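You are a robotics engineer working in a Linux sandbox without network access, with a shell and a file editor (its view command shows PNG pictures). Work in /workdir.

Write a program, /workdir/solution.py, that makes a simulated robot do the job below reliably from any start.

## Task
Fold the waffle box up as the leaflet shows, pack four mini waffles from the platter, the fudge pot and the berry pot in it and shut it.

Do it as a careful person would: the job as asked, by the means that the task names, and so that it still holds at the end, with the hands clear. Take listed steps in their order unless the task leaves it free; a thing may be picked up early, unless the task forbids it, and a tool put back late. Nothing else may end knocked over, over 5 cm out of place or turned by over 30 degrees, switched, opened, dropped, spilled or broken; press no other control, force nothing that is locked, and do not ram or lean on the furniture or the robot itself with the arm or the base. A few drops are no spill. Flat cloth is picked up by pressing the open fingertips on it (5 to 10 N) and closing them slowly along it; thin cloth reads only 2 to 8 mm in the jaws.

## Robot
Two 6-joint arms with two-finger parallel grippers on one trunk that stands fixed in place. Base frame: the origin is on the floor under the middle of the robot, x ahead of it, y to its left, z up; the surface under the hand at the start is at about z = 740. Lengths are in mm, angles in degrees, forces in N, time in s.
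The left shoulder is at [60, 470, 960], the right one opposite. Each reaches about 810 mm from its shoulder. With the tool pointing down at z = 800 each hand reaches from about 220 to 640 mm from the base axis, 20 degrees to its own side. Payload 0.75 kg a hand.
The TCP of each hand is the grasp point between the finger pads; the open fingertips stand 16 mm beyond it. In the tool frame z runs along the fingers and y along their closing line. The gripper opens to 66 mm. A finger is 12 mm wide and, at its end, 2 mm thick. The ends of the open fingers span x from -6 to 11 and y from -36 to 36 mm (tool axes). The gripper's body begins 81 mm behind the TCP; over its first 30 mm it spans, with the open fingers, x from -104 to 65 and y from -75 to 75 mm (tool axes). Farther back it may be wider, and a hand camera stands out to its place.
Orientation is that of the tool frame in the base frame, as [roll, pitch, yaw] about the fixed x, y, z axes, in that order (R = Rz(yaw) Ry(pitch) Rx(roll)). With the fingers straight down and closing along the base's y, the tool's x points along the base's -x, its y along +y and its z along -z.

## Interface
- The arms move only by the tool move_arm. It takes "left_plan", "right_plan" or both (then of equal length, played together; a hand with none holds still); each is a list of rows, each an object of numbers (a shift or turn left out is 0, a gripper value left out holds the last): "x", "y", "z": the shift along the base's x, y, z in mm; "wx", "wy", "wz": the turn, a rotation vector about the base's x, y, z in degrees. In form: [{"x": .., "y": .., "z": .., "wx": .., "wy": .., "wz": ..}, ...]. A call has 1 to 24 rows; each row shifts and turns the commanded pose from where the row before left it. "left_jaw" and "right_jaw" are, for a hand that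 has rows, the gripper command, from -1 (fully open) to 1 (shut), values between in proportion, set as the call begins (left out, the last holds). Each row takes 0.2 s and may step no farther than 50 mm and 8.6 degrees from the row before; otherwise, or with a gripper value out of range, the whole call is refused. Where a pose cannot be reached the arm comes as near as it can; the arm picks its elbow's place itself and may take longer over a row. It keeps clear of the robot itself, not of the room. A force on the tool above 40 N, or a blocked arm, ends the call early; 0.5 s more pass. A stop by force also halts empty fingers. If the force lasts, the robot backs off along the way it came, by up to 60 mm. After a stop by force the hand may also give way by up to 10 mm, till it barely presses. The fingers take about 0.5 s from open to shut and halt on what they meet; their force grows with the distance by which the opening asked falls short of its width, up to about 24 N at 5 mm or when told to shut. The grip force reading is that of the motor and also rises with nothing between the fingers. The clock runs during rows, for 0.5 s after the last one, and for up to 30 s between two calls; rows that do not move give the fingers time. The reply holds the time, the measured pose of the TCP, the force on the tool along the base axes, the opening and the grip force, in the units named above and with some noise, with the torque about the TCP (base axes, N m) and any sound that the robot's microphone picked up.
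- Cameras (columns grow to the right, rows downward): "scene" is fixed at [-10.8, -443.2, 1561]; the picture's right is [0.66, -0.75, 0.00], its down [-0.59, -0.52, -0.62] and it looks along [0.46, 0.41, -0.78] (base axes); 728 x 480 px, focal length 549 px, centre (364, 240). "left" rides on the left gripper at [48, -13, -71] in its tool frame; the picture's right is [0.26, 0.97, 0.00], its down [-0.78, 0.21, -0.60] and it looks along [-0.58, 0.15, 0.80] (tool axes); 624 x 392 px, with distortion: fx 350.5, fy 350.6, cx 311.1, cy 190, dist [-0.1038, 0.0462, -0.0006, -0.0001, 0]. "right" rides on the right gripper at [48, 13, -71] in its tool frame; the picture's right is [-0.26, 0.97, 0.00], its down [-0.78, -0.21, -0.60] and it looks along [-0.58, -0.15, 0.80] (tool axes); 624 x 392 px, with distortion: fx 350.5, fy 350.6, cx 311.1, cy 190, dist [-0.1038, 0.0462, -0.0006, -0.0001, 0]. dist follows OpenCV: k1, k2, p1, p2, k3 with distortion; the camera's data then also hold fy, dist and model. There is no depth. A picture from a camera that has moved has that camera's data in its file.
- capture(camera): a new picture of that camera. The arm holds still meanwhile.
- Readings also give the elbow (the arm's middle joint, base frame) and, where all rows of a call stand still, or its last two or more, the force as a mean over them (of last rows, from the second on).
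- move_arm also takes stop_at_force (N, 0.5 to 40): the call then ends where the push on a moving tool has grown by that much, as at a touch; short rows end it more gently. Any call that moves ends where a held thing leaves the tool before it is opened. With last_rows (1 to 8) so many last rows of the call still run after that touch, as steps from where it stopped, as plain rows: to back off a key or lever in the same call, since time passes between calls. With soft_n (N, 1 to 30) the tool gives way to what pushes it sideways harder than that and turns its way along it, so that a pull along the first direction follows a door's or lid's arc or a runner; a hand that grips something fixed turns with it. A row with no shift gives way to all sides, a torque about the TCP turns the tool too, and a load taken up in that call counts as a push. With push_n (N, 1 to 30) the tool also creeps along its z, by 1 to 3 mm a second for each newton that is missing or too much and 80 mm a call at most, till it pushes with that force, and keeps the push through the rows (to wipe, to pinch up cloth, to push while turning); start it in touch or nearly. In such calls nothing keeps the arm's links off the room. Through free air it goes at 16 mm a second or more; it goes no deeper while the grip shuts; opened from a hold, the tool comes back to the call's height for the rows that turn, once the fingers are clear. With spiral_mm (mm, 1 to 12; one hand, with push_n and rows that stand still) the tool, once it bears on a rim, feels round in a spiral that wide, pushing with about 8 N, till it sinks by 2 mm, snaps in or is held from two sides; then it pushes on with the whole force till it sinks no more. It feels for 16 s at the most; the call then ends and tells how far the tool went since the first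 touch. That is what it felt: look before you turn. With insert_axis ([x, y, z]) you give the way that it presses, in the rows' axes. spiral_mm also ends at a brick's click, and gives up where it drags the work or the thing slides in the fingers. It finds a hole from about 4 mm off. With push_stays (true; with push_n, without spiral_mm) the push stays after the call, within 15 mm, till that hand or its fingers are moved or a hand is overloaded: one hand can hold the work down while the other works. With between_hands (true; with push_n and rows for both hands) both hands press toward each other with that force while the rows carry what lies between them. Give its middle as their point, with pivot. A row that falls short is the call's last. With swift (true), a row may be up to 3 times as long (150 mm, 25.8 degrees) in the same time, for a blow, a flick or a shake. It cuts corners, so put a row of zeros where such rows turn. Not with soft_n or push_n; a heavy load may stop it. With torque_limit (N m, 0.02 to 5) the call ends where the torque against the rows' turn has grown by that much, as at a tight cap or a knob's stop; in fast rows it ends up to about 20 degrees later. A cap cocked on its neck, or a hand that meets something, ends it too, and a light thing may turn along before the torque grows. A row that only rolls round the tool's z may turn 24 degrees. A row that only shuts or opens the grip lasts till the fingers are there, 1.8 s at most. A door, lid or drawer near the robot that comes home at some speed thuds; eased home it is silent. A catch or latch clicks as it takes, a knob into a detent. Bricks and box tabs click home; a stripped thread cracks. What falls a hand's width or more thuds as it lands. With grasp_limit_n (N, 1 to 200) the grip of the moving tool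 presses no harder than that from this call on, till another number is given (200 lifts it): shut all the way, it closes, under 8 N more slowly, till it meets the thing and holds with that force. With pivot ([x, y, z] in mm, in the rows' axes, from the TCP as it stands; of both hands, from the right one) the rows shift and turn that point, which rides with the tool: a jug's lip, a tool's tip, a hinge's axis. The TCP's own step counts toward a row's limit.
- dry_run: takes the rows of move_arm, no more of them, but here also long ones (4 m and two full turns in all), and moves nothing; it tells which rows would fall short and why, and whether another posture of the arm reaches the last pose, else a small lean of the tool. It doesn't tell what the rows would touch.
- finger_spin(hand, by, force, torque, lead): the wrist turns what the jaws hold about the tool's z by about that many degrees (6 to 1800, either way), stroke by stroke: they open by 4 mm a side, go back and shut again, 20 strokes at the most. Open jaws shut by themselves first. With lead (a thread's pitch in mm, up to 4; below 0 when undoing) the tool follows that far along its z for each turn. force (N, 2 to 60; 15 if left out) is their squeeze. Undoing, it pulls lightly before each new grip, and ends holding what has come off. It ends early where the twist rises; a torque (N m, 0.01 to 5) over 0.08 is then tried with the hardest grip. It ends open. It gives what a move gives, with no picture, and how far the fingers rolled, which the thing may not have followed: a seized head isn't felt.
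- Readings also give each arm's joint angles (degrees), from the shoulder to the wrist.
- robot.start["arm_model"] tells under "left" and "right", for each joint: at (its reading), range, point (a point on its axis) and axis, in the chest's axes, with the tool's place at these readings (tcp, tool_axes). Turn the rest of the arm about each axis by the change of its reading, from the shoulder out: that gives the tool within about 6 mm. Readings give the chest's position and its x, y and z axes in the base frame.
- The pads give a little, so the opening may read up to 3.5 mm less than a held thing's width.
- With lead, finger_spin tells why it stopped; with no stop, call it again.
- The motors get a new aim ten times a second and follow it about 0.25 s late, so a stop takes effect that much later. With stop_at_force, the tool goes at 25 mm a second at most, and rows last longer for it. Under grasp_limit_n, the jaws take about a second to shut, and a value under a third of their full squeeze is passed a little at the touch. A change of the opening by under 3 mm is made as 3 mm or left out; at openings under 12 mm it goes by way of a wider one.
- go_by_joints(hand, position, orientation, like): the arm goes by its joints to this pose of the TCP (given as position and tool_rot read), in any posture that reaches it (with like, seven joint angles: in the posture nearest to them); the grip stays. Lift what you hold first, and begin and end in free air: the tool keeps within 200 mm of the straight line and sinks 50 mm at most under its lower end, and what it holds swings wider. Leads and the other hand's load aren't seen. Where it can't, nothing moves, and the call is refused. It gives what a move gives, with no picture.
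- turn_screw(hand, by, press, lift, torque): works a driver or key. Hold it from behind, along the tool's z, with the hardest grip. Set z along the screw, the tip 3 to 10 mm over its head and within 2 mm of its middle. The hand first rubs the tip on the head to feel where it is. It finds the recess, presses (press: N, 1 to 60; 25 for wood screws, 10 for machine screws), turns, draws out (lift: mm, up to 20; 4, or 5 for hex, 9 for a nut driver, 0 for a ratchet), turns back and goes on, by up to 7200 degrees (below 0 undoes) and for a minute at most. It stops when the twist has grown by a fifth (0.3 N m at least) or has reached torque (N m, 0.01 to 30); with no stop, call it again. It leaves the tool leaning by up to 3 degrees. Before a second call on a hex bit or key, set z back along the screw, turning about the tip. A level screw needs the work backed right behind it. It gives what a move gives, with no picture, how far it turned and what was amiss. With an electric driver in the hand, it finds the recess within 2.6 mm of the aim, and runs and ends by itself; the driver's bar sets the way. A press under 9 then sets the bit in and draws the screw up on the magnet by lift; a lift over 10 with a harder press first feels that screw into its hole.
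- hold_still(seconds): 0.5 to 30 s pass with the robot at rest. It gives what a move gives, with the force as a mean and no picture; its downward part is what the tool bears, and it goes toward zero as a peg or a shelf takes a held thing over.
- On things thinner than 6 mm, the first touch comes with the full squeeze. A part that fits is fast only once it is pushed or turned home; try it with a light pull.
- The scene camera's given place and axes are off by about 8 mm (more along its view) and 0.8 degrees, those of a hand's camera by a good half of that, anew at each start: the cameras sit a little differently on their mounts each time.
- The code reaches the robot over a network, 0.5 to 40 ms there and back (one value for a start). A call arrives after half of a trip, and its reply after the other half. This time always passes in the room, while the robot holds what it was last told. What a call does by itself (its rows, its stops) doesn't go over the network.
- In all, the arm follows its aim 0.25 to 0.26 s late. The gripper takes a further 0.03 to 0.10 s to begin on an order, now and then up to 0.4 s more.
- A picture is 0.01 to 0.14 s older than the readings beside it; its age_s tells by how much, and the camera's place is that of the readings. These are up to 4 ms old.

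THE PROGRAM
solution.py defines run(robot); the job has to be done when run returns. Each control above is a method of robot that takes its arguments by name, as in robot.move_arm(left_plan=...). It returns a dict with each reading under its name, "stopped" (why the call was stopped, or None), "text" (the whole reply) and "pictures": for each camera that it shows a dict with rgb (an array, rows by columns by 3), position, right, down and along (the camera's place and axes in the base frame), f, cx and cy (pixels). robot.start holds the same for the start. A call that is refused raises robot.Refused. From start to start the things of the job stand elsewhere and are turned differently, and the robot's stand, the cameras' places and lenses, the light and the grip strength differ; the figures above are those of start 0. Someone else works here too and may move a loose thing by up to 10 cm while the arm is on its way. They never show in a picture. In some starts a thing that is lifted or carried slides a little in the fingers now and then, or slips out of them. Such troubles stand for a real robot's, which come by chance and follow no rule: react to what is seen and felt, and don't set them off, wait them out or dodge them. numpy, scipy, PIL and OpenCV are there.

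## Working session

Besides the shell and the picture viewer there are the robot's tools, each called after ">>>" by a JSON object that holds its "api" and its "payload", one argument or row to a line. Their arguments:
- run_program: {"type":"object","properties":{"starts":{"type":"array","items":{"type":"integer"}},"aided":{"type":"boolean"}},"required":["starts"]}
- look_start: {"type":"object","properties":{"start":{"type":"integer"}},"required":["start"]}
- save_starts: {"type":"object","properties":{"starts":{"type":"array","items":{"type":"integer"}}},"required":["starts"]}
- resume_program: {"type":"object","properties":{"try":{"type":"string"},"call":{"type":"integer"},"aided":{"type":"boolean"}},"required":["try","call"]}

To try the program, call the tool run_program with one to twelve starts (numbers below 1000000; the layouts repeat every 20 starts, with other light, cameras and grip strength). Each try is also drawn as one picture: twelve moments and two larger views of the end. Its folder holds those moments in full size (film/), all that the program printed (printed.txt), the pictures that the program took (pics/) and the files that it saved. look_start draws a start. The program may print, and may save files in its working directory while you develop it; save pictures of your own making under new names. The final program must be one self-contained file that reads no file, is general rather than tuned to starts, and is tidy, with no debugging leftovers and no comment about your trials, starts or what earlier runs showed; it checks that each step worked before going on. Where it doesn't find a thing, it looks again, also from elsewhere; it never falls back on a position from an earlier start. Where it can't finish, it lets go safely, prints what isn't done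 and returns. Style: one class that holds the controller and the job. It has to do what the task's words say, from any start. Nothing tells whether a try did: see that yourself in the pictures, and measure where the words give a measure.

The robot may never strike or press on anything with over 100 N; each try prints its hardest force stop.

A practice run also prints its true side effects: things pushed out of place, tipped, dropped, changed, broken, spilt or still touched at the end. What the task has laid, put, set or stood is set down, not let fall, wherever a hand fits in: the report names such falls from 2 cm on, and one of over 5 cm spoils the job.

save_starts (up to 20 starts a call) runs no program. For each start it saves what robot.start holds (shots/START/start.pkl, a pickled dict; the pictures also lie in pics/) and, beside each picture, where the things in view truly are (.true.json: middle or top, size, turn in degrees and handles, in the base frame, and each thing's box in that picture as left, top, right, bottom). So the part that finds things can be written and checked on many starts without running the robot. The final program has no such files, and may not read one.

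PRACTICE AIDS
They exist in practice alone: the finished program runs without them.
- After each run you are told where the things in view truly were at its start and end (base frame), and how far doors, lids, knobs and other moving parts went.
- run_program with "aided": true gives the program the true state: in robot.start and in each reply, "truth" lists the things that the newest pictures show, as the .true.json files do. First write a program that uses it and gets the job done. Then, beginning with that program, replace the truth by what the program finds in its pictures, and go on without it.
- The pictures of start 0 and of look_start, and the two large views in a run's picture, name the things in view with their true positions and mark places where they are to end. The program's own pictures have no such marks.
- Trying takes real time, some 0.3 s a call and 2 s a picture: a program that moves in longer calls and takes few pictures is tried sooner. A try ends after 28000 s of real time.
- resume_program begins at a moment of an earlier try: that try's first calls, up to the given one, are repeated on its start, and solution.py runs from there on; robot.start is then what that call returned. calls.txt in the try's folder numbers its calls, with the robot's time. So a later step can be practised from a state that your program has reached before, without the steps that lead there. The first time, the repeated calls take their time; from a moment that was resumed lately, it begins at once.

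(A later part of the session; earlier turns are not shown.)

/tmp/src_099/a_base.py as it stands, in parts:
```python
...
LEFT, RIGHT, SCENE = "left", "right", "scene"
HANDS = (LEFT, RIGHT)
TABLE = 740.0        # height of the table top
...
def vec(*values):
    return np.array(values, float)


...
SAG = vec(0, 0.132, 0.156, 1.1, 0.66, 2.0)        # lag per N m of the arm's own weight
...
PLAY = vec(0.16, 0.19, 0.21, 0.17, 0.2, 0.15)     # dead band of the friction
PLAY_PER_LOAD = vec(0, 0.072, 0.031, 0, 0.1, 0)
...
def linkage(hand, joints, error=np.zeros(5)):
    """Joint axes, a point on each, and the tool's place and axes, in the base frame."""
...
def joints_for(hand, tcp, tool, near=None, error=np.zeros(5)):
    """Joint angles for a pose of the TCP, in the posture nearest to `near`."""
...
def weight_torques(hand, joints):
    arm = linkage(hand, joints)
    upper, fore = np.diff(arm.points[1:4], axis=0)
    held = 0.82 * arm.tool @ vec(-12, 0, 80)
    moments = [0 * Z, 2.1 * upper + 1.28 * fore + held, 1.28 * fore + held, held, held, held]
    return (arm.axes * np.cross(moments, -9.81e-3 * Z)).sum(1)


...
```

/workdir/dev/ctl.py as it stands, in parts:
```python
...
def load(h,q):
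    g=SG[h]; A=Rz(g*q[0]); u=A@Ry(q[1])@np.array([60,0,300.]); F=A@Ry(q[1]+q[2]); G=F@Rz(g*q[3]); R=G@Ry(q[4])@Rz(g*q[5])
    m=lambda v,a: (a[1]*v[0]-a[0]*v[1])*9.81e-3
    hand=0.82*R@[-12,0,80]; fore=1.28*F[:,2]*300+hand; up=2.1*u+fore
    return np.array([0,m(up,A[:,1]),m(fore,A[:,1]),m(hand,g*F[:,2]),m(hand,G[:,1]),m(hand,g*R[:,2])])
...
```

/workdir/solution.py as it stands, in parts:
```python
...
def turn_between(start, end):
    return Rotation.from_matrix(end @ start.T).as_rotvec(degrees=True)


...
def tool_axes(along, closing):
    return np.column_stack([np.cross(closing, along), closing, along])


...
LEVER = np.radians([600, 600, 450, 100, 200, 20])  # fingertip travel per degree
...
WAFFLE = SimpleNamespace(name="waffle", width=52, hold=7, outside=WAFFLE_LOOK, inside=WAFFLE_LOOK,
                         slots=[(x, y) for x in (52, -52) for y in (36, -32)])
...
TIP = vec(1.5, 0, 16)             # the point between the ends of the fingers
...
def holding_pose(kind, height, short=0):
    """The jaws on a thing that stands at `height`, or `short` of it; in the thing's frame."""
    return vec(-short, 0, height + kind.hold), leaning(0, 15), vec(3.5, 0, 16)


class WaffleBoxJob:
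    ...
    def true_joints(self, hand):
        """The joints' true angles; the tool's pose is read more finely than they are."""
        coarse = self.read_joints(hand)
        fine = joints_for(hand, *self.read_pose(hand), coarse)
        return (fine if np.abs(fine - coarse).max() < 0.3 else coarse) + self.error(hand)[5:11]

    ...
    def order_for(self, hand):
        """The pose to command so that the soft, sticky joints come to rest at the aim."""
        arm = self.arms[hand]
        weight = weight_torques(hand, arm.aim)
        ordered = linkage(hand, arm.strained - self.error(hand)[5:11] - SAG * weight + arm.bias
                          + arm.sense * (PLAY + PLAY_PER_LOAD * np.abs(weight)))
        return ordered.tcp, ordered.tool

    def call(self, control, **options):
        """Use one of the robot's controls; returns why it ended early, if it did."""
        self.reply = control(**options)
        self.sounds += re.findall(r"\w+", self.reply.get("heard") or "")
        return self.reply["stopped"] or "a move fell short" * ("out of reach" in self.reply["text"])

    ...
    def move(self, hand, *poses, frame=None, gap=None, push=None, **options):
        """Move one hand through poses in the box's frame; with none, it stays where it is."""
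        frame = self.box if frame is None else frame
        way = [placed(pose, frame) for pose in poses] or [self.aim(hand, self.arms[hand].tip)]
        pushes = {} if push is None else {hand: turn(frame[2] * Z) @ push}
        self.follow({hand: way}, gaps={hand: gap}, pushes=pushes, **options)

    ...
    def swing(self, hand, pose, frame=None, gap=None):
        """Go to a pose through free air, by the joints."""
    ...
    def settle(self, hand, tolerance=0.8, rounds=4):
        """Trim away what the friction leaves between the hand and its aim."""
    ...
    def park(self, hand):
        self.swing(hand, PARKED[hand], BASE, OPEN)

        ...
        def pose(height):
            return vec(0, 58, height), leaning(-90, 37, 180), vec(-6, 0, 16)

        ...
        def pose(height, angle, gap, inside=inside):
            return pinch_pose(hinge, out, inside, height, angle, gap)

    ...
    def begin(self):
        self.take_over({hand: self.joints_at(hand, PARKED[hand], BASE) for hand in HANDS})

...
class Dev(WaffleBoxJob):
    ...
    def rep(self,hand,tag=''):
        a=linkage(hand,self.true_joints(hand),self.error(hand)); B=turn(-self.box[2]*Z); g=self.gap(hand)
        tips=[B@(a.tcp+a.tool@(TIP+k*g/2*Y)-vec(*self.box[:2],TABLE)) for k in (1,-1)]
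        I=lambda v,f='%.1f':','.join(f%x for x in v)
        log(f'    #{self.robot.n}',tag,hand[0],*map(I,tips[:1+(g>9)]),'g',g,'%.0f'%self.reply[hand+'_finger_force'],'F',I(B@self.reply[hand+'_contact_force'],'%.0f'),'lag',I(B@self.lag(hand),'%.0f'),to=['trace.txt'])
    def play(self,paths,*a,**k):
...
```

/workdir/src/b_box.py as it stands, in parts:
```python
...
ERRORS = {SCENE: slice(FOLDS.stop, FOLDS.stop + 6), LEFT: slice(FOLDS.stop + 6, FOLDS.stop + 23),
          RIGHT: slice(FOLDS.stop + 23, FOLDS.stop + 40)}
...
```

View /tmp/m.png

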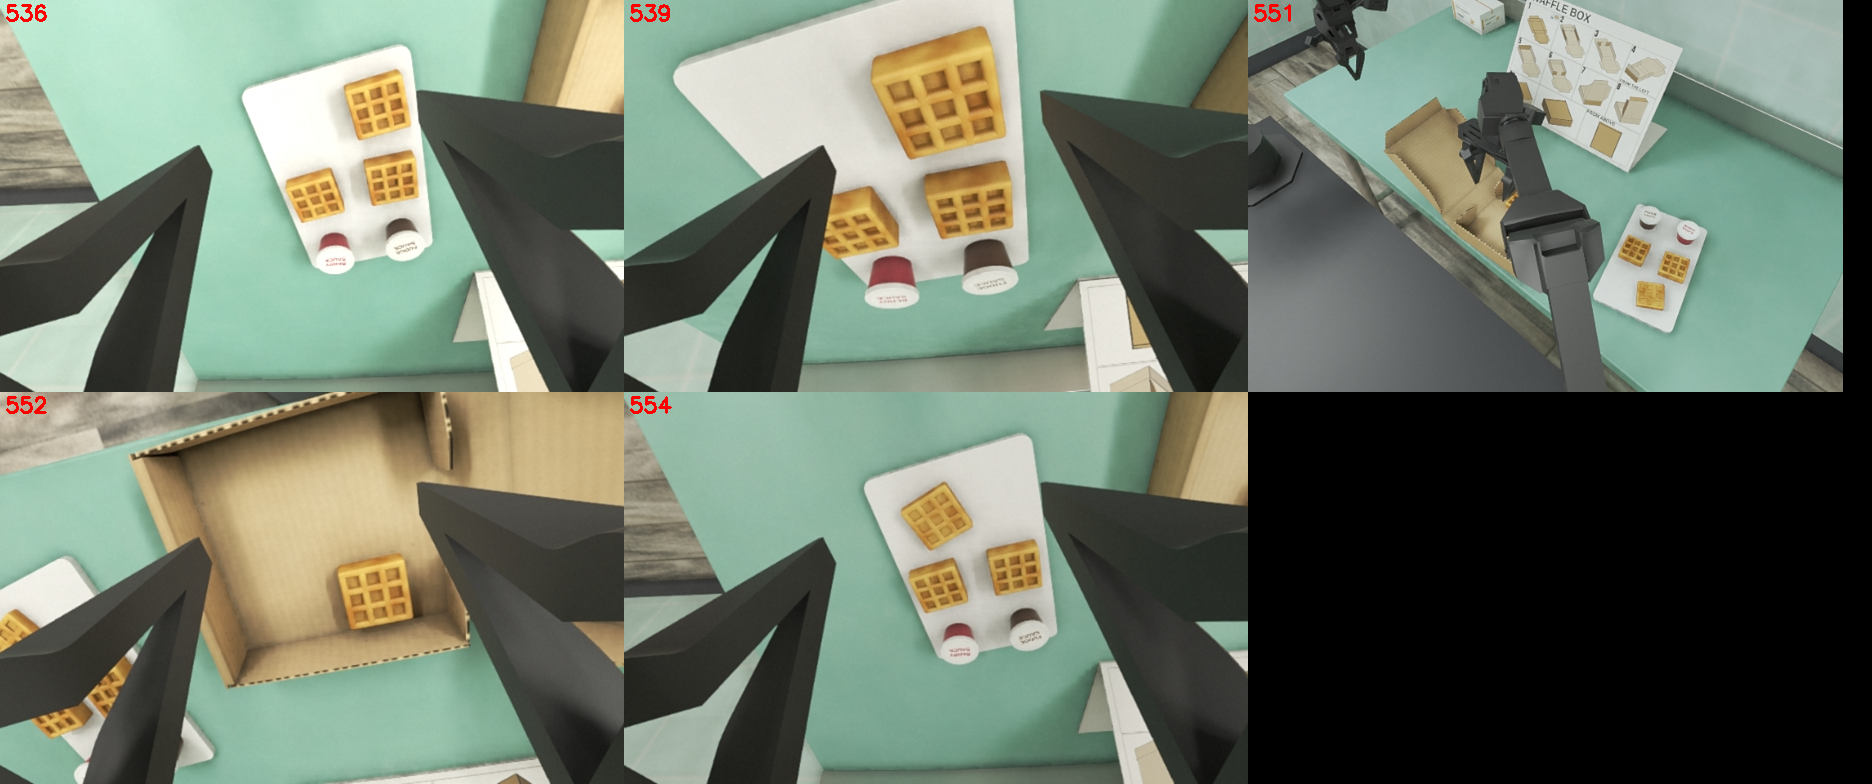

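```bash
cd /workdir && awk '/^ +#(59[0-9]|60[0-9]|61[0-4]) /' runs/103_start12/trace.txt | cut -c1-220; echo; awk '/^== 13/{f=1} f' runs/103_start19/trace.txt | grep -vE 'look_in_box|approach:|in box|seek:|pick_up:14(69|70|78|79|81)' | cut -c1-200 | head -60
```

```text
    #590 pick_up:1479 r 55.5,-183.2,45.4 42.5,-247.7,45.4 g 65.9 0 F 3,2,-2 lag 1,1,0
    #591 pick_up:1479 r 57.5,-182.5,47.0 44.1,-247.0,46.7 g 65.9 0 F -3,-2,0 lag -1,0,-1
    #592 pick_up:1480 r 57.0,-183.3,16.9 44.2,-247.9,17.4 g 65.9 0 F -1,0,1 lag -1,1,-2
    #593 pick_up:1481 r 57.0,-182.1,15.1 44.5,-246.8,15.0 g 65.9 0 F -0,1,2 lag -1,-0,0
    #594 pick_up:1481 r 54.4,-184.1,14.3 41.8,-248.8,14.9 g 65.9 0 F 1,1,-1 lag 2,2,1
    #595 pick_up:1481 r 55.4,-183.6,14.8 42.8,-248.3,15.4 g 65.9 0 F 2,2,-1 lag 1,1,0
    #596 pick_up:1481 r 55.7,-182.2,14.9 43.1,-246.8,15.1 g 65.9 0 F 2,2,-2 lag 0,-0,1
    #597 pick_up:1482 r 54.6,-192.2,15.5 45.6,-236.7,15.2 g 45.4 3 F 3,2,1 lag -0,-0,0
    #598 pick_up:1486 r 53.9,-193.0,69.4 45.4,-237.6,69.8 g 45.4 3 F 1,0,-4 lag 0,1,2
    #598 pick w(45 -212|-10) az -7 h 8.0 True 45.4
    #599 put_down:1495 r -48.5,-7.9,73.2 -48.1,-53.3,73.1 g 45.4 3 F -2,-3,1 lag -2,-1,-2
  #600 t1192 look  (370 -27 3) d(-4.2 2.8 0.3|0) 202:7  held(0 -2 2|0) g45
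    #601 put_down:1501 r -45.8,-7.3,46.8 -45.5,-52.7,46.9 g 45.4 2 F -0,1,2 lag -4,-2,-2
    #602 put_down:1502 r -49.4,-11.4,41.2 -49.0,-56.8,41.5 g 45.4 3 F 3,4,-2 lag -1,2,3
    #603 put_down:1502 r -49.0,-9.5,44.9 -48.5,-54.9,45.0 g 45.4 3 F 0,1,-3 lag -1,1,-0
  #604 STOP stopped in row 3 (right hand): the held thing left the tool; the commanded pose 
    #606 put_down:1501 r -48.3,-19.7,20.9 -48.1,-41.0,20.8 g 21.3 0 F 1,0,7 lag -2,-1,-4
    #607 put_down:1502 r -48.3,-25.4,19.6 -48.2,-36.2,19.5 g 10.8 2 F 1,-0,10 lag -2,-1,-3
    #608 put_down:1502 r -48.4,-31.2,18.0 g 0.0 3 F -3,-5,12 lag -2,-0,-1
    #609 put_down:1503 r -51.0,0.9,17.3 -50.8,-58.0,17.3 g 58.9 0 F -1,-0,10 lag 1,-3,-1
    #610 put_down:1505 r -51.5,-2.0,93.8 -51.5,-60.6,94.2 g 58.6 0 F -0,0,-3 lag 1,-0,4
    #610 put [-52. -32.] held at m(53 34 13|-0 0) m(54 -34 13|-0 0) m(-49 34 13|-0 0) m(-50 -32 75|-0 0) f(134 -230 24|-0 0) b(120 -312 24|-20 0)
    #611 approach:1003 r -44.1,47.5,169.7 -44.3,-18.1,169.7 g 65.6 0 F -5,-7,-2 lag -1,0,0
  #613 t1205 look r (370 -27 3) d(-4.1 3.0 0.3|0) 274:10 
    #614 seek:1419 r -76.2,-266.8,230.8 -66.6,-331.7,230.9 g 65.6 0 F 2,2,2 lag -1,-0,-1

== 13 #502 t1091 pack the waffles and the pots
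    #503 bring_tray:1094 r 30.2,-85.6,25.1 g 8.6 33 F 6,6,-4 lag -4,-0,-0
    #504 carry:1048 r 30.5,-170.0,23.6 g 8.6 33 F 5,4,-2 lag -3,-0,2
  #506 t1094 look l (369 -27 3) d(-1.5 -0.2 -0.2|0) 268:7 
    #507 bring_tray:1098 r 30.0,-88.5,23.3 g 8.6 33 F -2,-1,18 lag -3,-0,2
    #508 leave_tray_at:1106 r 31.7,-87.3,25.3 g 8.6 33 F -2,-1,-3 lag -4,-1,-0
    #509 leave_tray_at:1107 r 32.3,-75.2,25.7 32.0,-107.6,25.7 g 32.4 0 F 2,1,-1 lag -5,-2,-1
    #510 leave_tray_at:1108 r 30.5,-77.2,97.5 30.1,-109.6,97.7 g 32.4 0 F 1,0,-3 lag -3,0,2
  #513 t1101 look r (370 -26 3) d(-1.7 0.1 0.6|0) bw=36/37 309:9 
      true m(79 -298 18|7 0) m(-7 -305 18|1 0) m(73 -215 18|2 0) m(-13 -221 18|6 0) f(159 -208 24|13 0) b(165 -292 24|-7 0)
    #515 seek w(81 -297|6) w(-6 -304|1) w(-12 -219|6) w(71 -212|3) p(165 -290|-3) p(157 -207|-3)
      true m(79 -298 18|7 0) m(-7 -305 18|1 0) m(73 -215 18|2 0) m(-13 -221 18|6 0) f(159 -208 24|13 0) b(165 -292 24|-7 0)
    #523 pick_up:1480 r -14.0,-186.0,14.3 -6.5,-251.5,14.4 g 65.9 0 F 0,0,3 lag -1,-1,1
    #528 pick_up:1482 r -11.5,-197.6,17.5 -6.7,-243.0,17.3 g 45.6 3 F 2,1,-0 lag -2,1,-2
    #529 pick_up:1486 r -11.7,-198.7,68.8 -6.9,-244.0,68.9 g 45.6 3 F 0,-0,-3 lag -2,2,3
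    #529 pick w(-12 -219|6) az 9 h 8.0 True 45.6
    #530 put_down:1495 r 54.6,58.4,69.1 54.5,12.8,69.1 g 45.6 2 F -5,-6,0 lag -1,0,2
  #531 t1123 look  (370 -26 3) d(-1.6 -0.2 0.6|0) 237:5  held(0 -1 1|0) g46
    #532 put_down:1501 r 56.0,59.1,43.3 55.9,13.5,43.4 g 45.6 2 F 1,1,1 lag -2,0,1
    #533 put_down:1502 r 52.6,57.1,35.6 52.5,11.5,35.9 g 45.6 3 F 5,6,-2 lag 1,2,9
    #534 put_down:1502 r 54.7,60.2,46.1 54.6,14.6,45.9 g 45.6 2 F 0,1,-2 lag -1,-1,-1
    #535 put_down:1501 r 54.2,59.8,16.4 54.2,14.2,16.5 g 45.6 3 F 1,1,2 lag -0,-1,0
    #536 put_down:1501 r 53.9,59.9,12.2 53.9,14.3,12.3 g 45.6 2 F 1,1,2 lag -0,-1,-0
    #537 put_down:1503 r 52.5,66.2,10.0 52.5,7.3,10.1 g 58.9 0 F -3,-5,1 lag 1,-0,2
    #538 put_down:1505 r 53.2,67.0,94.8 53.4,8.1,95.2 g 58.9 0 F 1,2,-2 lag 1,-1,3
    #538 put [52. 36.] held at m(53 35 70|0 0) m(-7 -305 18|1 0) m(73 -214 18|2 0) f(159 -208 24|13 0) b(165 -292 24|-7 0) m(79 -298 18|7 0)
  #541 t1133 look r (370 -26 3) d(-1.7 0.1 0.6|0) 311:7 
      true m(52 36 13|0 0) m(-7 -305 18|1 0) m(73 -215 18|2 0) f(159 -208 24|13 0) b(165 -292 24|-7 0) m(80 -298 18|7 0)
    #543 seek w(80 -297|7) w(-6 -303|2) w(70 -211|1) p(157 -206|-3) p(164 -290|-3)
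      true m(52 36 13|0 0) m(-7 -305 18|1 0) m(73 -215 18|2 0) f(159 -208 24|13 0) b(165 -292 24|-7 0) m(80 -298 18|7 0)
    #550 pick_up:1480 r -3.7,-269.5,15.0 -1.9,-335.3,14.8 g 65.9 0 F 1,1,2 lag -2,-1,1
    #555 pick_up:1482 r -0.9,-280.9,18.1 -0.2,-323.4,17.7 g 42.5 6 F 0,0,0 lag -4,-1,-2
    #556 pick_up:1486 r -4.5,-283.5,69.7 -3.7,-326.0,69.8 g 42.5 5 F 0,1,-4 lag -1,1,2
    #556 pick w(-6 -303|2) az 5 h 8.0 True 42.5
    #557 put_down:1495 r 54.6,-11.1,68.7 54.6,-53.6,68.7 g 42.5 6 F -3,-4,0 lag -1,0,3
  #558 t1154 look  (374 58 8) d(-2.2 -0.4 0.1|0) 75:124 210:4  held(-1 -1 -5|0) g42
    #559 put_down:1495 r 55.0,-12.4,68.6 55.0,-54.9,68.6 g 42.5 5 F -6,-7,0 lag -1,2,3
  #560 t1157 look  (370 140 11) d(-2.0 -0.9 0.1|0) 60:98 162:3  held(-2 -1 -6|0) g42
ERR pack:1519 put_down:1766 put_down:1495 move:877 follow:868 joints_for:121 a pose is beyond the right arm's reach
    #561 set_load_down:1604 r 43.0,-98.1,63.4 40.6,-140.5,63.7 g 42.5 5 F 3,3,0 lag -2,3,5
    #562 set_load_down:1604 r 43.1,-97.1,61.9 40.8,-139.5,62.0 g 42.5 5 F 1,1,2 lag -2,2,4
    #563 set_load_down:1604 r 41.5,-97.5,56.5 39.2,-139.9,56.8 g 42.5 6 F -6,-6,1 lag -0,2,6
    #564 set_load_down:1604 r 42.1,-96.9,55.5 39.7,-139.3,55.7 g 42.5 5 F -3,-2,1 lag -1,2,4
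    #565 set_load_down:1604 r 42.2,-96.7,54.4 39.9,-139.2,54.6 g 42.5 5 F -5,-6,4 lag -1,1,2
    #566 set_load_down:1604 r 43.6,-95.4,54.2 41.3,-137.8,54.2 g 42.5 5 F 2,2,6 lag -3,0,-1
    #567 set_load_down:1604 r 44.1,-93.9,54.4 42.0,-135.9,54.2 g 42.1 4 F 1,1,10 lag -3,-2,-4
    #568 <lambda>:1608 r 44.0,-94.5,53.7 41.9,-136.5,53.6 g 42.1 4 F 1,2,10 lag -3,-1,-3
    #569 <lambda>:1609 r 45.2,-88.1,54.1 42.3,-144.3,53.6 g 56.2 0 F -5,-6,6 lag -4,-0,-3
    #570 <lambda>:1610 r 25.8,-88.1,116.0 22.4,-144.2,115.9 g 56.2 0 F 2,2,-2 lag -2,1,2
    #571 park:917 r -143.3,-490.2,229.9 -138.9,-556.0,230.1 g 65.9 0 F 4,-0,0 lag -2,1,-0
    #572 <lambda>:1608 l 24.3,293.2,230.1 -4.7,234.0,230.2 g 65.9 0 F 1,-0,-0 lag 1,-1,-0
    #573 <lambda>:1609 l 24.3,293.2,230.1 -4.7,234.0,230.2 g 65.9 0 F -0,0,-1 lag 1,-1,-0
    #574 <lambda>:1610 l 24.7,292.1,298.0 -4.0,232.7,298.2 g 65.9 0 F 1,-0,-2 lag 1,0,2
    #575 <lambda>:1611 l 24.9,291.7,298.1 -4.2,232.6,298.5 g 65.9 0 F -0,-2,-2 lag 1,1,2
    #576 park:917 l 25.9,291.1,230.2 -3.2,232.0,230.6 g 65.9 0 F -0,-0,2 lag -0,1,-0
  #577 t1178 look  (370 150 12) d(-1.7 -1.1 -0.2|0) 157:17 
    #578 <lambda>:1608 r -151.8,-498.3,229.4 -148.2,-564.1,229.6 g 65.9 0 F 2,-0,1 lag -2,1,0
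    #579 <lambda>:1609 r -151.8,-498.3,229.4 -148.2,-564.1,229.6 g 65.9 0 F 2,0,0 lag -2,1,0
    #580 <lambda>:1610 r -152.0,-498.2,297.4 -148.3,-564.0,297.4 g 65.9 0 F 1,0,-1 lag -2,1,3
    #581 <lambda>:1611 r -151.9,-498.2,297.7 -148.2,-564.0,297.8 g 65.9 0 F -1,-1,-2 lag -2,1,2
```

```bash
cd /workdir && cat > dev/q6.py <<'E'
import re,glob,sys,numpy as np,collections
np.set_printoptions(precision=1,suppress=True,linewidth=200)
src=open('/workdir/solution.py').read().split('\n')
S={i+1 for i,l in enumerate(src) if 'self.settle(' in l}
for d in sorted(glob.glob('/workdir/runs/103_start*')):
    prev=None; rounds=collections.defaultdict(list); k=0; worst=[]; ends=[]
    for l in open(d+'/trace.txt'):
        m=re.match(r' +#(\d+) (\S+):(\d+) ([lr]) .* lag (\S+)',l)
        if not m: continue
        lag=np.array(eval(m.group(5)),float); ln=int(m.group(3))
        if ln in S and m.group(2) not in ('roll_inner_wall','tuck_flap_in'):
            if k==0: rounds[0].append(np.linalg.norm(prev))
            k+=1; rounds[k].append(np.linalg.norm(lag))
            if np.linalg.norm(lag)>5: worst.append((m.group(2),m.group(1),*lag.astype(int).tolist()))
        else:
            if k: ends.append(np.linalg.norm(prev))
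            k=0
        prev=lag
    if rounds: print(d[-7:],' '.join(f'{k}:n{len(v)} {np.mean(v):.1f}/{np.max(v):.0f}' for k,v in sorted(rounds.items())),'end %.1f/%.0f'%(np.mean(ends),np.max(ends)),worst[:4])
E
python3 dev/q6.py
```

```text
_start0 0:n50 2.1/6 1:n50 1.8/6 2:n42 1.6/5 3:n28 1.3/5 4:n18 1.6/4 end 1.1/4 [('take_side', '204', 3, -2, 5), ('pick_up', '544', -4, -1, -3)]
start12 0:n47 2.5/8 1:n47 1.8/5 2:n37 1.6/5 3:n19 1.2/2 4:n11 1.4/2 end 1.2/5 [('put_down', '513', 2, 1, 5)]
start13 0:n49 2.4/9 1:n49 2.1/5 2:n42 1.9/4 3:n27 1.2/3 4:n22 1.6/4 end 1.3/4 [('put_down', '534', 1, 1, 5)]
start18 0:n58 2.3/7 1:n58 1.9/5 2:n52 1.9/6 3:n29 1.2/3 4:n22 1.0/3 end 1.1/6 [('pinch_up', '171', 3, -1, 4), ('put_down', '722', 0, 2, 5), ('put_down', '723', 1, 2, 6)]
start19 0:n29 2.1/3 1:n29 2.9/10 2:n28 1.2/2 3:n20 1.6/3 4:n14 1.6/5 end 1.0/5 [('take_side', '174', 1, 0, 5), ('take_side', '192', 3, -2, 9), ('take_side', '195', -3, 1, -4), ('pinch_up', '306', 1, 3, 5)]
_start2 0:n52 2.8/8 1:n52 2.6/11 2:n49 1.6/4 3:n27 1.5/4 4:n24 1.2/3 end 1.2/4 [('pinch_up', '89', 3, -4, 4), ('take_side', '181', 2, -1, 6), ('take_side', '201', 2, -3, 10), ('put_down', '535', 1, 4, 9)]
start21 0:n50 2.4/7 1:n50 2.4/5 2:n46 1.7/4 3:n29 1.6/5 4:n26 1.5/5 end 1.3/5 [('pinch_up', '159', -4, 3, 2), ('fold_ear', '243', 0, 1, 5)]
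start24 0:n53 3.2/6 1:n53 3.4/8 2:n52 2.0/5 3:n28 1.7/4 4:n24 1.8/4 end 1.7/5 [('pinch_up', '173', 4, -2, 5), ('take_side', '186', 5, -2, 6), ('take_side', '206', 3, -1, 4), ('fold_ear', '235', 2, 2, 5)]
start35 0:n48 2.5/7 1:n48 2.1/10 2:n43 1.6/3 3:n29 1.4/2 4:n26 1.3/3 end 1.2/3 [('take_side', '196', 3, -2, 9), ('fold_ear', '391', 2, -2, 6), ('raise_back_wall', '415', 1, -1, 5)]
_start5 0:n53 2.3/10 1:n53 2.2/6 2:n48 1.8/5 3:n30 1.3/3 4:n24 1.4/4 end 1.4/5 [('fold_ear', '405', 1, -3, 5), ('put_down', '529', 1, 2, 5), ('put_down', '531', 2, 3, 4), ('put_down', '618', 1, 2, 5)]
```

```bash
cd /workdir/dev && cat > q7.py <<'E'
from off import *
import os
def data(d):
    rows={LEFT:[],RIGHT:[]}
    for f in sorted(glob.glob(d+'/markn*.pkl'),key=lambda f:int(f.split('markn')[1][:-4])):
        v,rep,n=pickle.load(open(f,'rb'))
        for h,a in v['arms'].items():
            e=v['state'][ERRORS[h]]; co=np.delete(rep[f'{h}_joint angles'],2)
            tool=Rotation.from_euler('xyz',rep[f'{h}_tool_rot'],degrees=True).as_matrix()
            fine=joints_for(h,vec(*rep[f'{h}_position']),tool,co); j=(fine if np.abs(fine-co).max()<.3 else co)+e[5:11]
            arm=linkage(h,j,e)
            if np.abs(a.push).max()>0 or rep[f'{h}_finger_gap']<12 or arm.tcp[2]<TABLE+45: continue
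            if rows[h] and np.allclose(rows[h][-1][3],a.aim): continue
            w=weight_torques(h,a.aim)
            off=-SAG*w+a.bias+a.sense*(PLAY+PLAY_PER_LOAD*np.abs(w))   # ordered - aim
            rows[h].append((off+a.aim-j,w,a.sense,a.aim,a.aim-j))
    return rows
if __name__=='__main__':
  for d in sorted(glob.glob('/workdir/runs/103_start*')):
    R=data(d)
    for h in HANDS:
        if len(R[h])<8: continue
        lag,w,s,_,miss=(np.array(x) for x in zip(*R[h])); out=''
        for k in (0,1,2,3,4):
            pl=PLAY[k]+PLAY_PER_LOAD[k]*np.abs(w[:,k])
            A=np.c_[s[:,k]*pl,-SAG[k]*w[:,k]] if k else np.c_[s[:,k]*pl]
            c=np.linalg.lstsq(A,lag[:,k],rcond=None)[0]
            out+=f' | j{k+1} '+' '.join('%.2f'%x for x in c)+' (%.2f>%.2f)'%(np.sqrt((miss[:,k]**2).mean()),(lag[:,k]-A@c).std())
        print(d[-7:],h[0],len(lag),out)
E
python3 q7.py
```

```text
_start0 l 31  | j1 0.68 (0.15>0.14) | j2 1.00 0.87 (0.22>0.19) | j3 1.20 1.15 (0.24>0.20) | j4 0.32 0.66 (0.27>0.20) | j5 1.12 0.45 (0.22>0.21)
_start0 r 28  | j1 0.46 (0.16>0.12) | j2 1.04 1.13 (0.18>0.12) | j3 0.82 0.75 (0.31>0.27) | j4 0.54 1.95 (0.23>0.18) | j5 0.69 1.98 (0.26>0.25)
start12 l 31  | j1 0.64 (0.12>0.13) | j2 1.18 1.01 (0.19>0.13) | j3 1.44 1.11 (0.28>0.23) | j4 0.38 1.06 (0.24>0.21) | j5 1.34 0.67 (0.29>0.25)
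start12 r 27  | j1 0.59 (0.14>0.12) | j2 1.10 1.21 (0.32>0.24) | j3 0.60 0.14 (0.77>0.57) | j4 1.23 1.40 (0.22>0.20) | j5 0.02 1.51 (0.45>0.38)
start13 l 30  | j1 0.65 (0.14>0.12) | j2 1.11 1.11 (0.23>0.18) | j3 1.39 0.76 (0.23>0.18) | j4 0.44 0.71 (0.21>0.17) | j5 0.97 0.51 (0.21>0.20)
start13 r 30  | j1 0.57 (0.17>0.15) | j2 1.18 1.04 (0.28>0.25) | j3 1.40 1.17 (0.51>0.47) | j4 0.28 0.91 (0.24>0.20) | j5 1.24 -0.60 (0.42>0.38)
start18 l 38  | j1 0.44 (0.17>0.15) | j2 1.09 0.91 (0.17>0.15) | j3 1.02 1.55 (0.40>0.27) | j4 0.57 0.65 (0.27>0.19) | j5 1.42 -0.38 (0.33>0.25)
start18 r 27  | j1 0.74 (0.13>0.10) | j2 0.94 1.27 (0.41>0.29) | j3 1.03 0.48 (0.46>0.37) | j4 0.92 1.01 (0.20>0.17) | j5 1.22 -0.71 (0.24>0.21)
start19 l 27  | j1 0.52 (0.14>0.11) | j2 1.15 1.23 (0.33>0.18) | j3 0.57 1.05 (0.30>0.28) | j4 0.40 0.55 (0.24>0.18) | j5 0.74 1.00 (0.27>0.26)
start19 r 19  | j1 0.44 (0.21>0.19) | j2 1.06 1.21 (0.29>0.18) | j3 1.06 0.57 (0.35>0.26) | j4 0.88 0.81 (0.19>0.17) | j5 1.07 0.57 (0.23>0.23)
_start2 l 30  | j1 0.67 (0.21>0.21) | j2 1.10 1.09 (0.33>0.31) | j3 1.67 0.52 (0.52>0.47) | j4 0.78 0.46 (0.21>0.15) | j5 0.77 -0.44 (0.35>0.32)
_start2 r 28  | j1 0.14 (0.21>0.15) | j2 0.98 1.42 (0.51>0.26) | j3 0.83 -0.08 (0.78>0.48) | j4 0.81 0.91 (0.18>0.15) | j5 0.85 1.08 (0.32>0.30)
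start21 l 29  | j1 0.30 (0.19>0.16) | j2 1.16 1.16 (0.30>0.21) | j3 1.54 0.76 (0.34>0.30) | j4 0.58 0.73 (0.34>0.31) | j5 1.34 0.08 (0.32>0.27)
start21 r 27  | j1 0.50 (0.16>0.14) | j2 1.01 1.14 (0.23>0.18) | j3 1.17 0.73 (0.33>0.31) | j4 0.84 1.53 (0.26>0.24) | j5 0.66 -0.09 (0.29>0.28)
start24 l 30  | j1 0.77 (0.22>0.21) | j2 1.13 0.67 (0.37>0.27) | j3 1.18 2.03 (0.65>0.35) | j4 0.62 0.89 (0.24>0.26) | j5 2.11 1.23 (0.39>0.29)
start24 r 28  | j1 0.58 (0.28>0.15) | j2 1.02 1.32 (0.42>0.25) | j3 1.23 0.43 (0.50>0.41) | j4 0.89 0.73 (0.21>0.20) | j5 1.04 0.56 (0.38>0.37)
start35 l 29  | j1 0.53 (0.18>0.17) | j2 1.13 1.20 (0.32>0.22) | j3 0.97 1.52 (0.42>0.34) | j4 0.99 -0.32 (0.33>0.33) | j5 2.25 1.52 (0.52>0.35)
start35 r 28  | j1 0.71 (0.12>0.11) | j2 1.14 0.89 (0.32>0.27) | j3 1.54 1.11 (0.51>0.47) | j4 0.78 1.36 (0.19>0.17) | j5 0.74 -0.38 (0.33>0.32)
_start5 l 29  | j1 0.55 (0.21>0.14) | j2 1.12 1.03 (0.26>0.24) | j3 1.49 1.34 (0.38>0.28) | j4 0.82 0.90 (0.19>0.17) | j5 1.95 0.20 (0.44>0.33)
_start5 r 29  | j1 0.65 (0.19>0.15) | j2 1.05 1.18 (0.26>0.19) | j3 1.18 0.60 (0.42>0.37) | j4 0.96 0.34 (0.20>0.15) | j5 0.66 -1.75 (0.32>0.28)
```

```bash
cd /workdir && cat > dev/x_settle.py <<'E'

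import pickle
class T(WaffleBoxJob):
    def one(self,hand,variant):
        arm=self.arms[hand]; miss=arm.aim-self.true_joints(hand)
        matters,onward=np.abs(miss)*LEVER>0.3,np.sign(miss)==arm.sense
        old=arm.sense*(PLAY+PLAY_PER_LOAD*np.abs(weight_torques(hand,arm.aim)))+arm.bias
        play=PLAY+PLAY_PER_LOAD*np.abs(weight_torques(hand,arm.aim))
        flip=arm.bias/2 if variant<2 else arm.bias/2-np.sign(miss)*0.35*play
        arm.bias=np.where(matters,np.where(onward,arm.bias+miss,flip),arm.bias)
        arm.sense=np.where(matters,np.sign(miss),arm.sense)
        if variant%2==0: self.play({hand:[arm.aim]}); return
        a=arm.order; b=self.order_for(hand); arm.order=b
        row=dict(zip(("x","y","z","wx","wy","wz"),(np.r_[b[0]-a[0],turn_between(a[1],b[1])]/5).tolist()))
        self.call(self.robot.move_arm,**{hand+'_plan':[row]*5})
    def rec(self,hand):
        a=self.arms[hand]; w=weight_torques(hand,a.aim)
        return (self.lag(hand),a.aim-self.true_joints(hand),-SAG*w+a.bias+a.sense*(PLAY+PLAY_PER_LOAD*np.abs(w)),w,a.sense)
def run(robot):
    j=T(robot); j.begin(); rng=np.random.default_rng(1); out=[]
    for k in range(40):
        hand=RIGHT if k<24 else LEFT
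        if k==24: j.park(RIGHT)
        if k%4==0:
            if hand==RIGHT: frame=vec(*[(422,8),(320,-62),(400,-280),(520,-300),(422,-62),(370,8)][k//4],3); pose=lambda z:holding_pose(WAFFLE,z)
            else: frame=vec(*[(477,145),(293,145),(400,140),(450,60)][k//4-6],0); pose=lambda z:(vec(0,0,z),tool_axes(-Z,X),TIP)
        j.swing(hand,pose(150),frame+vec(*rng.normal(0,6,2),0)); j.move(hand,pose(100),frame=frame,speed=15)
        r=[j.rec(hand)]
        for n in range(4): j.one(hand,k%4); r.append(j.rec(hand))
        out.append((hand,k%4,r))
    pickle.dump(out,open('settle.pkl','wb'))
E
cat src/[a-e]_*.py dev/x_settle.py > solution.py && python3 -c "import ast;ast.parse(open('solution.py').read())"
```

```text
(no output)
```

>>> {"api": "run_program", "payload": {
  "starts": [2,19,24,35],
  "aided": true
}}

```text
start 2: the program crashed; ended at 0 s after 0 calls; force stops 0; side effects: none; picture: runs/107_start2/film.png
truly, at the start (base frame, mm): waffle box middle [441.0, 104.0, 741.0], turned -8.0 degrees; mini waffle middle [466.0, -248.0, 758.0], turned -94.0 degrees; waffle box inside top [441.0, 106.0, 743.0], turned -8.0 degrees; mini waffle middle [378.0, -329.0, 758.0], turned -95.0 degrees; mini waffle middle [464.0, -332.0, 758.0], turned -89.0 degrees; mini waffle middle [381.0, -245.0, 758.0], turned -90.0 degrees; fudge pot middle [552.0, -251.0, 764.0], turned -83.0 degrees; berry pot middle [550.0, -335.0, 764.0], turned -103.0 degrees; platter middle [464.0, -290.0, 744.0], turned -92.0 degrees; waffle box left front ear middle [307.0, 0.0, 741.0], turned to -0.0 degrees (shut 90.0, open 0.0); waffle box left side middle [325.0, 121.0, 741.0], turned to 0.0 degrees (shut 90.0, open 0.0); waffle box front wall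 middle [423.0, -17.0, 741.0], turned to -0.0 degrees (shut 90.0, open 0.0); waffle box wall top middle [419.0, -45.0, 741.0], turned to -0.0 degrees (shut 90.0, open 0.0); waffle box inner wall middle [415.0, -74.0, 741.0], turned to 0.0 degrees (shut 90.0, open 0.0); waffle box left back ear middle [342.0, 241.0, 741.0], turned to 0.0 degrees (shut 90.0, open 0.0); waffle box right front ear middle [539.0, -34.0, 741.0], turned to -0.0 degrees (shut 90.0, open 0.0)
truly, at the end (base frame, mm): waffle box middle [441.0, 104.0, 741.0], turned -8.0 degrees; mini waffle middle [466.0, -248.0, 758.0], turned -94.0 degrees; waffle box inside top [441.0, 106.0, 743.0], turned -8.0 degrees; mini waffle middle [378.0, -329.0, 758.0], turned -95.0 degrees; mini waffle middle [464.0, -332.0, 758.0], turned -89.0 degrees; mini waffle middle [381.0, -245.0, 758.0], turned -90.0 degrees; fudge pot middle [552.0, -251.0, 764.0], turned -83.0 degrees; berry pot middle [550.0, -335.0, 764.0], turned -103.0 degrees; platter middle [464.0, -290.0, 744.0], turned -92.0 degrees; waffle box left front ear middle [307.0, 0.0, 741.0], turned to -0.0 degrees (shut 90.0, open 0.0); waffle box left side middle [325.0, 121.0, 741.0], turned to 0.0 degrees (shut 90.0, open 0.0); waffle box front wall middle [423.0, -17.0, 741.0], turned to -0.0 degrees (shut 90.0, open 0.0); waffle box wall top middle [419.0, -45.0, 741.0], turned to -0.0 degrees (shut 90.0, open 0.0); waffle box inner wall middle [415.0, -74.0, 741.0], turned to 0.0 degrees (shut 90.0, open 0.0); waffle box left back ear middle [342.0, 241.0, 741.0], turned to 0.0 degrees (shut 90.0, open 0.0); waffle box right front ear middle [539.0, -34.0, 741.0], turned to -0.0 degrees (shut 90.0, open 0.0)
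truly, parts that move: waffle box left front ear turns from 90 (shut) to 0 (open) degrees: -0 at the start, -0 to -0 on the way, -0 at the end; waffle box left side turns from 90 (shut) to 0 (open) degrees: 0 at the start, 0 to 0 on the way, 0 at the end; waffle box front wall turns from 90 (shut) to 0 (open) degrees: -0 at the start, -0 to -0 on the way, -0 at the end; waffle box wall top turns from 90 (shut) to 0 (open) degrees: -0 at the start, -0 to -0 on the way, -0 at the end; waffle box inner wall turns from 90 (shut) to 0 (open) degrees: 0 at the start, 0 to 0 on the way, 0 at the end; waffle box left back ear turns from 90 (shut) to 0 (open) degrees: 0 at the start, 0 to 0 on the way, 0 at the end; waffle box right front ear turns from 90 (shut) to 0 (open) degrees: -0 at the start, -0 to -0 on the way, -0 at the end
Traceback (most recent call last):
  File "solution.py", line 1032, in run
    j=T(robot); j.begin(); rng=np.random.default_rng(1); out=[]
                ^^^^^^^
AttributeError: 'T' object has no attribute 'begin'

start 19: the program crashed; ended at 0 s after 0 calls; force stops 0; side effects: none; picture: runs/107_start19/film.png
truly, at the start (base frame, mm): waffle box middle [451.0, 22.0, 741.0], turned -5.0 degrees; mini waffle middle [465.0, -320.0, 758.0], turned -80.0 degrees; waffle box inside top [451.0, 23.0, 743.0], turned -5.0 degrees; mini waffle middle [379.0, -331.0, 758.0], turned -86.0 degrees; mini waffle middle [455.0, -237.0, 758.0], turned -85.0 degrees; mini waffle middle [369.0, -247.0, 758.0], turned -81.0 degrees; fudge pot middle [540.0, -227.0, 764.0], turned -74.0 degrees; berry pot middle [550.0, -310.0, 764.0], turned -94.0 degrees; waffle box left side middle [334.0, 31.0, 741.0], turned to 0.0 degrees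 (shut 90.0, open 0.0); waffle box left front ear middle [325.0, -91.0, 741.0], turned to -0.0 degrees (shut 90.0, open 0.0); waffle box left back ear middle [344.0, 153.0, 741.0], turned to 0.0 degrees (shut 90.0, open 0.0); waffle box front wall middle [441.0, -100.0, 741.0], turned to -0.0 degrees (shut 90.0, open 0.0); waffle box wall top middle [439.0, -129.0, 741.0], turned to -0.0 degrees (shut 90.0, open 0.0); waffle box inner wall middle [437.0, -157.0, 741.0], turned to 0.0 degrees (shut 90.0, open 0.0); waffle box back wall middle [461.0, 144.0, 741.0], turned to -0.0 degrees (shut 90.0, open 0.0); waffle box right side middle [568.0, 12.0, 741.0], turned to 0.0 degrees (shut 90.0, open 0.0)
truly, at the end (base frame, mm): waffle box middle [451.0, 22.0, 741.0], turned -5.0 degrees; mini waffle middle [465.0, -320.0, 758.0], turned -80.0 degrees; waffle box inside top [451.0, 23.0, 743.0], turned -5.0 degrees; mini waffle middle [379.0, -331.0, 758.0], turned -86.0 degrees; mini waffle middle [455.0, -237.0, 758.0], turned -85.0 degrees; mini waffle middle [369.0, -247.0, 758.0], turned -81.0 degrees; fudge pot middle [540.0, -227.0, 764.0], turned -74.0 degrees; berry pot middle [550.0, -310.0, 764.0], turned -94.0 degrees; waffle box left side middle [334.0, 31.0, 741.0], turned to 0.0 degrees (shut 90.0, open 0.0); waffle box left front ear middle [325.0, -91.0, 741.0], turned to -0.0 degrees (shut 90.0, open 0.0); waffle box left back ear middle [344.0, 153.0, 741.0], turned to 0.0 degrees (shut 90.0, open 0.0); waffle box front wall middle [441.0, -100.0, 741.0], turned to -0.0 degrees (shut 90.0, open 0.0); waffle box wall top middle [439.0, -129.0, 741.0], turned to -0.0 degrees (shut 90.0, open 0.0); waffle box inner wall middle [437.0, -157.0, 741.0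], turned to 0.0 degrees (shut 90.0, open 0.0); waffle box back wall middle [461.0, 144.0, 741.0], turned to -0.0 degrees (shut 90.0, open 0.0); waffle box right side middle [568.0, 12.0, 741.0], turned to 0.0 degrees (shut 90.0, open 0.0)
truly, parts that move: waffle box left side turns from 90 (shut) to 0 (open) degrees: 0 at the start, 0 to 0 on the way, 0 at the end; waffle box left front ear turns from 90 (shut) to 0 (open) degrees: -0 at the start, -0 to -0 on the way, -0 at the end; waffle box left back ear turns from 90 (shut) to 0 (open) degrees: 0 at the start, 0 to 0 on the way, 0 at the end; waffle box front wall turns from 90 (shut) to 0 (open) degrees: -0 at the start, -0 to -0 on the way, -0 at the end; waffle box wall top turns from 90 (shut) to 0 (open) degrees: -0 at the start, -0 to -0 on the way, -0 at the end; waffle box inner wall turns from 90 (shut) to 0 (open) degrees: 0 at the start, 0 to 0 on the way, 0 at the end; waffle box back wall turns from 90 (shut) to 0 (open) degrees: -0 at the start, -0 to -0 on the way, -0 at the end; waffle box right side turns from 90 (shut) to 0 (open) degrees: 0 at the start, 0 to 0 on the way, 0 at the end
Traceback (most recent call last):
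  File "solution.py", line 1032, in run
    j=T(robot); j.begin(); rng=np.random.default_rng(1); out=[]
                ^^^^^^^
AttributeError: 'T' object has no attribute 'begin'

start 24: the program crashed; ended at 0 s after 0 calls; force stops 0; side effects: none; picture: runs/107_start24/film.png
truly, at the start (base frame, mm): waffle box middle [448.0, 82.0, 741.0], turned -8.0 degrees; mini waffle middle [487.0, -230.0, 758.0], turned -98.0 degrees; waffle box inside top [448.0, 83.0, 743.0], turned -8.0 degrees; mini waffle middle [393.0, -305.0, 758.0], turned -99.0 degrees; mini waffle middle [401.0, -221.0, 758.0], turned -94.0 degrees; mini waffle middle [479.0, -313.0, 758.0], turned -93.0 degrees; fudge pot middle [573.0, -238.0, 764.0], turned -87.0 degrees; berry pot middle [564.0, -322.0, 764.0], turned -107.0 degrees; waffle box left front ear middle [314.0, -22.0, 741.0], turned to -0.0 degrees (shut 90.0, open 0.0); waffle box left side middle [332.0, 99.0, 741.0], turned to 0.0 degrees (shut 90.0, open 0.0); waffle box front wall middle [430.0, -39.0, 741.0], turned to -0.0 degrees (shut 90.0, open 0.0); waffle box wall top middle [426.0, -68.0, 741.0], turned to -0.0 degrees (shut 90.0, open 0.0); waffle box inner wall middle [421.0, -96.0, 741.0], turned to 0.0 degrees (shut 90.0, open 0.0); platter middle [482.0, -271.0, 744.0], turned -96.0 degrees; waffle box left back ear middle [350.0, 219.0, 741.0], turned to 0.0 degrees (shut 90.0, open 0.0); waffle box back wall middle [466.0, 203.0, 741.0], turned to -0.0 degrees (shut 90.0, open 0.0)
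truly, at the end (base frame, mm): waffle box middle [448.0, 82.0, 741.0], turned -8.0 degrees; mini waffle middle [487.0, -230.0, 758.0], turned -98.0 degrees; waffle box inside top [448.0, 83.0, 743.0], turned -8.0 degrees; mini waffle middle [393.0, -305.0, 758.0], turned -99.0 degrees; mini waffle middle [401.0, -221.0, 758.0], turned -94.0 degrees; mini waffle middle [479.0, -313.0, 758.0], turned -93.0 degrees; fudge pot middle [573.0, -238.0, 764.0], turned -87.0 degrees; berry pot middle [564.0, -322.0, 764.0], turned -107.0 degrees; waffle box left front ear middle [314.0, -22.0, 741.0], turned to -0.0 degrees (shut 90.0, open 0.0); waffle box left side middle [332.0, 99.0, 741.0], turned to 0.0 degrees (shut 90.0, open 0.0); waffle box front wall middle [430.0, -39.0, 741.0], turned to -0.0 degrees (shut 90.0, open 0.0); waffle box wall top middle [426.0, -68.0, 741.0], turned to -0.0 degrees (shut 90.0, open 0.0); waffle box inner wall middle [421.0, -96.0, 741.0], turned to 0.0 degrees (shut 90.0, open 0.0); platter middle [482.0, -271.0, 744.0], turned -96.0 degrees; waffle box left back ear middle [350.0, 219.0, 741.0], turned to 0.0 degrees (shut 90.0, open 0.0); waffle box back wall middle [466.0, 203.0, 741.0], turned to -0.0 degrees (shut 90.0, open 0.0)
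truly, parts that move: waffle box left front ear turns from 90 (shut) to 0 (open) degrees: -0 at the start, -0 to -0 on the way, -0 at the end; waffle box left side turns from 90 (shut) to 0 (open) degrees: 0 at the start, 0 to 0 on the way, 0 at the end; waffle box front wall turns from 90 (shut) to 0 (open) degrees: -0 at the start, -0 to -0 on the way, -0 at the end; waffle box wall top turns from 90 (shut) to 0 (open) degrees: -0 at the start, -0 to -0 on the way, -0 at the end; waffle box inner wall turns from 90 (shut) to 0 (open) degrees: 0 at the start, 0 to 0 on the way, 0 at the end; waffle box left back ear turns from 90 (shut) to 0 (open) degrees: 0 at the start, 0 to 0 on the way, 0 at the end; waffle box back wall turns from 90 (shut) to 0 (open) degrees: -0 at the start, -0 to -0 on the way, -0 at the end
Traceback (most recent call last):
  File "solution.py", line 1032, in run
    j=T(robot); j.begin(); rng=np.random.default_rng(1); out=[]
                ^^^^^^^
AttributeError: 'T' object has no attribute 'begin'

start 35: the program crashed; ended at 0 s after 0 calls; force stops 0; side effects: none; picture: runs/107_start35/film.png
truly, at the start (base frame, mm): waffle box middle [442.0, 75.0, 741.0], turned 2.0 degrees; mini waffle middle [392.0, -329.0, 758.0], turned -98.0 degrees; waffle box inside top [442.0, 77.0, 743.0], turned 2.0 degrees; mini waffle middle [477.0, -337.0, 758.0], turned -92.0 degrees; mini waffle middle [399.0, -245.0, 758.0], turned -93.0 degrees; mini waffle middle [485.0, -253.0, 758.0], turned -97.0 degrees; fudge pot middle [571.0, -261.0, 764.0], turned -86.0 degrees; berry pot middle [563.0, -345.0, 764.0], turned -106.0 degrees; platter middle [480.0, -295.0, 744.0], turned -95.0 degrees; waffle box left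 front ear middle [330.0, -52.0, 741.0], turned to -0.0 degrees (shut 90.0, open 0.0); waffle box left side middle [325.0, 70.0, 741.0], turned to 0.0 degrees (shut 90.0, open 0.0); waffle box inner wall middle [449.0, -105.0, 741.0], turned to 0.0 degrees (shut 90.0, open 0.0); waffle box front wall middle [446.0, -47.0, 741.0], turned to -0.0 degrees (shut 90.0, open 0.0); waffle box wall top middle [448.0, -76.0, 741.0], turned to -0.0 degrees (shut 90.0, open 0.0); waffle box left back ear middle [320.0, 192.0, 741.0], turned to 0.0 degrees (shut 90.0, open 0.0); waffle box back wall middle [437.0, 197.0, 741.0], turned to -0.0 degrees (shut 90.0, open 0.0)
truly, at the end (base frame, mm): waffle box middle [442.0, 75.0, 741.0], turned 2.0 degrees; mini waffle middle [392.0, -329.0, 758.0], turned -98.0 degrees; waffle box inside top [442.0, 77.0, 743.0], turned 2.0 degrees; mini waffle middle [477.0, -337.0, 758.0], turned -92.0 degrees; mini waffle middle [399.0, -245.0, 758.0], turned -93.0 degrees; mini waffle middle [485.0, -253.0, 758.0], turned -97.0 degrees; fudge pot middle [571.0, -261.0, 764.0], turned -86.0 degrees; berry pot middle [563.0, -345.0, 764.0], turned -106.0 degrees; platter middle [480.0, -295.0, 744.0], turned -95.0 degrees; waffle box left front ear middle [330.0, -52.0, 741.0], turned to -0.0 degrees (shut 90.0, open 0.0); waffle box left side middle [325.0, 70.0, 741.0], turned to 0.0 degrees (shut 90.0, open 0.0); waffle box inner wall middle [449.0, -105.0, 741.0], turned to 0.0 degrees (shut 90.0, open 0.0); waffle box front wall middle [446.0, -47.0, 741.0], turned to -0.0 degrees (shut 90.0, open 0.0); waffle box wall top middle [448.0, -76.0, 741.0], turned to -0.0 degrees (shut 90.0, open 0.0); waffle box left back ear middle [320.0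, 192.0, 741.0], turned to 0.0 degrees (shut 90.0, open 0.0); waffle box back wall middle [437.0, 197.0, 741.0], turned to -0.0 degrees (shut 90.0, open 0.0)
truly, parts that move: waffle box left front ear turns from 90 (shut) to 0 (open) degrees: -0 at the start, -0 to -0 on the way, -0 at the end; waffle box left side turns from 90 (shut) to 0 (open) degrees: 0 at the start, 0 to 0 on the way, 0 at the end; waffle box inner wall turns from 90 (shut) to 0 (open) degrees: 0 at the start, 0 to 0 on the way, 0 at the end; waffle box front wall turns from 90 (shut) to 0 (open) degrees: -0 at the start, -0 to -0 on the way, -0 at the end; waffle box wall top turns from 90 (shut) to 0 (open) degrees: -0 at the start, -0 to -0 on the way, -0 at the end; waffle box left back ear turns from 90 (shut) to 0 (open) degrees: 0 at the start, 0 to 0 on the way, 0 at the end; waffle box back wall turns from 90 (shut) to 0 (open) degrees: -0 at the start, -0 to -0 on the way, -0 at the end
Traceback (most recent call last):
  File "solution.py", line 1032, in run
    j=T(robot); j.begin(); rng=np.random.default_rng(1); out=[]
                ^^^^^^^
AttributeError: 'T' object has no attribute 'begin'
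```

```bash
cd /workdir && cat src/[a-h]_*.py dev/x_settle.py > solution.py && cat > dev/mock.py <<'E'
"""smoke test of motion-only code: a robot that goes exactly where it is told"""
import runpy,sys,os,numpy as np
from scipy.spatial.transform import Rotation
os.makedirs('/tmp/mock_start0',exist_ok=True); os.chdir('/tmp/mock_start0')
G=runpy.run_path('/workdir/solution.py')
class R:
    class Refused(Exception): pass
    def __init__(s): s.p={}; s.q={}; s.start={}; s.n=0
    def rep(s):
        s.n+=1; r=dict(stopped=None,text='',t=s.n)
        for h,(p,T) in s.p.items():
            s.q[h]=q=G['joints_for'](h,p,T,s.q[h])
            r.update({h+'_position':p,h+'_tool_rot':Rotation.from_matrix(T).as_euler('xyz',degrees=True),h+'_joint angles':np.insert(q,2,0),h+'_finger_gap':45.,h+'_finger_force':0,h+'_contact_force':np.zeros(3)})
        return r
    def go_by_joints(s,hand,position,orientation,like): s.p[hand]=np.array(position),Rotation.from_euler('xyz',orientation,degrees=True).as_matrix(); s.q[hand]=np.delete(like,2); return s.rep()
    def hold_still(s,seconds): return s.rep()
    def move_arm(s,**k):
        for h in s.p:
            for r in k.get(h+'_plan',[]): p,T=s.p[h]; s.p[h]=p+[r[a] for a in 'xyz'],G['turn'](np.array([r['w'+a] for a in 'xyz']))@T
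        return s.rep()
r=R(); G['run'](r); print('ok',r.n,'calls')
E
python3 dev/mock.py
```

```text
ok 321 calls
```

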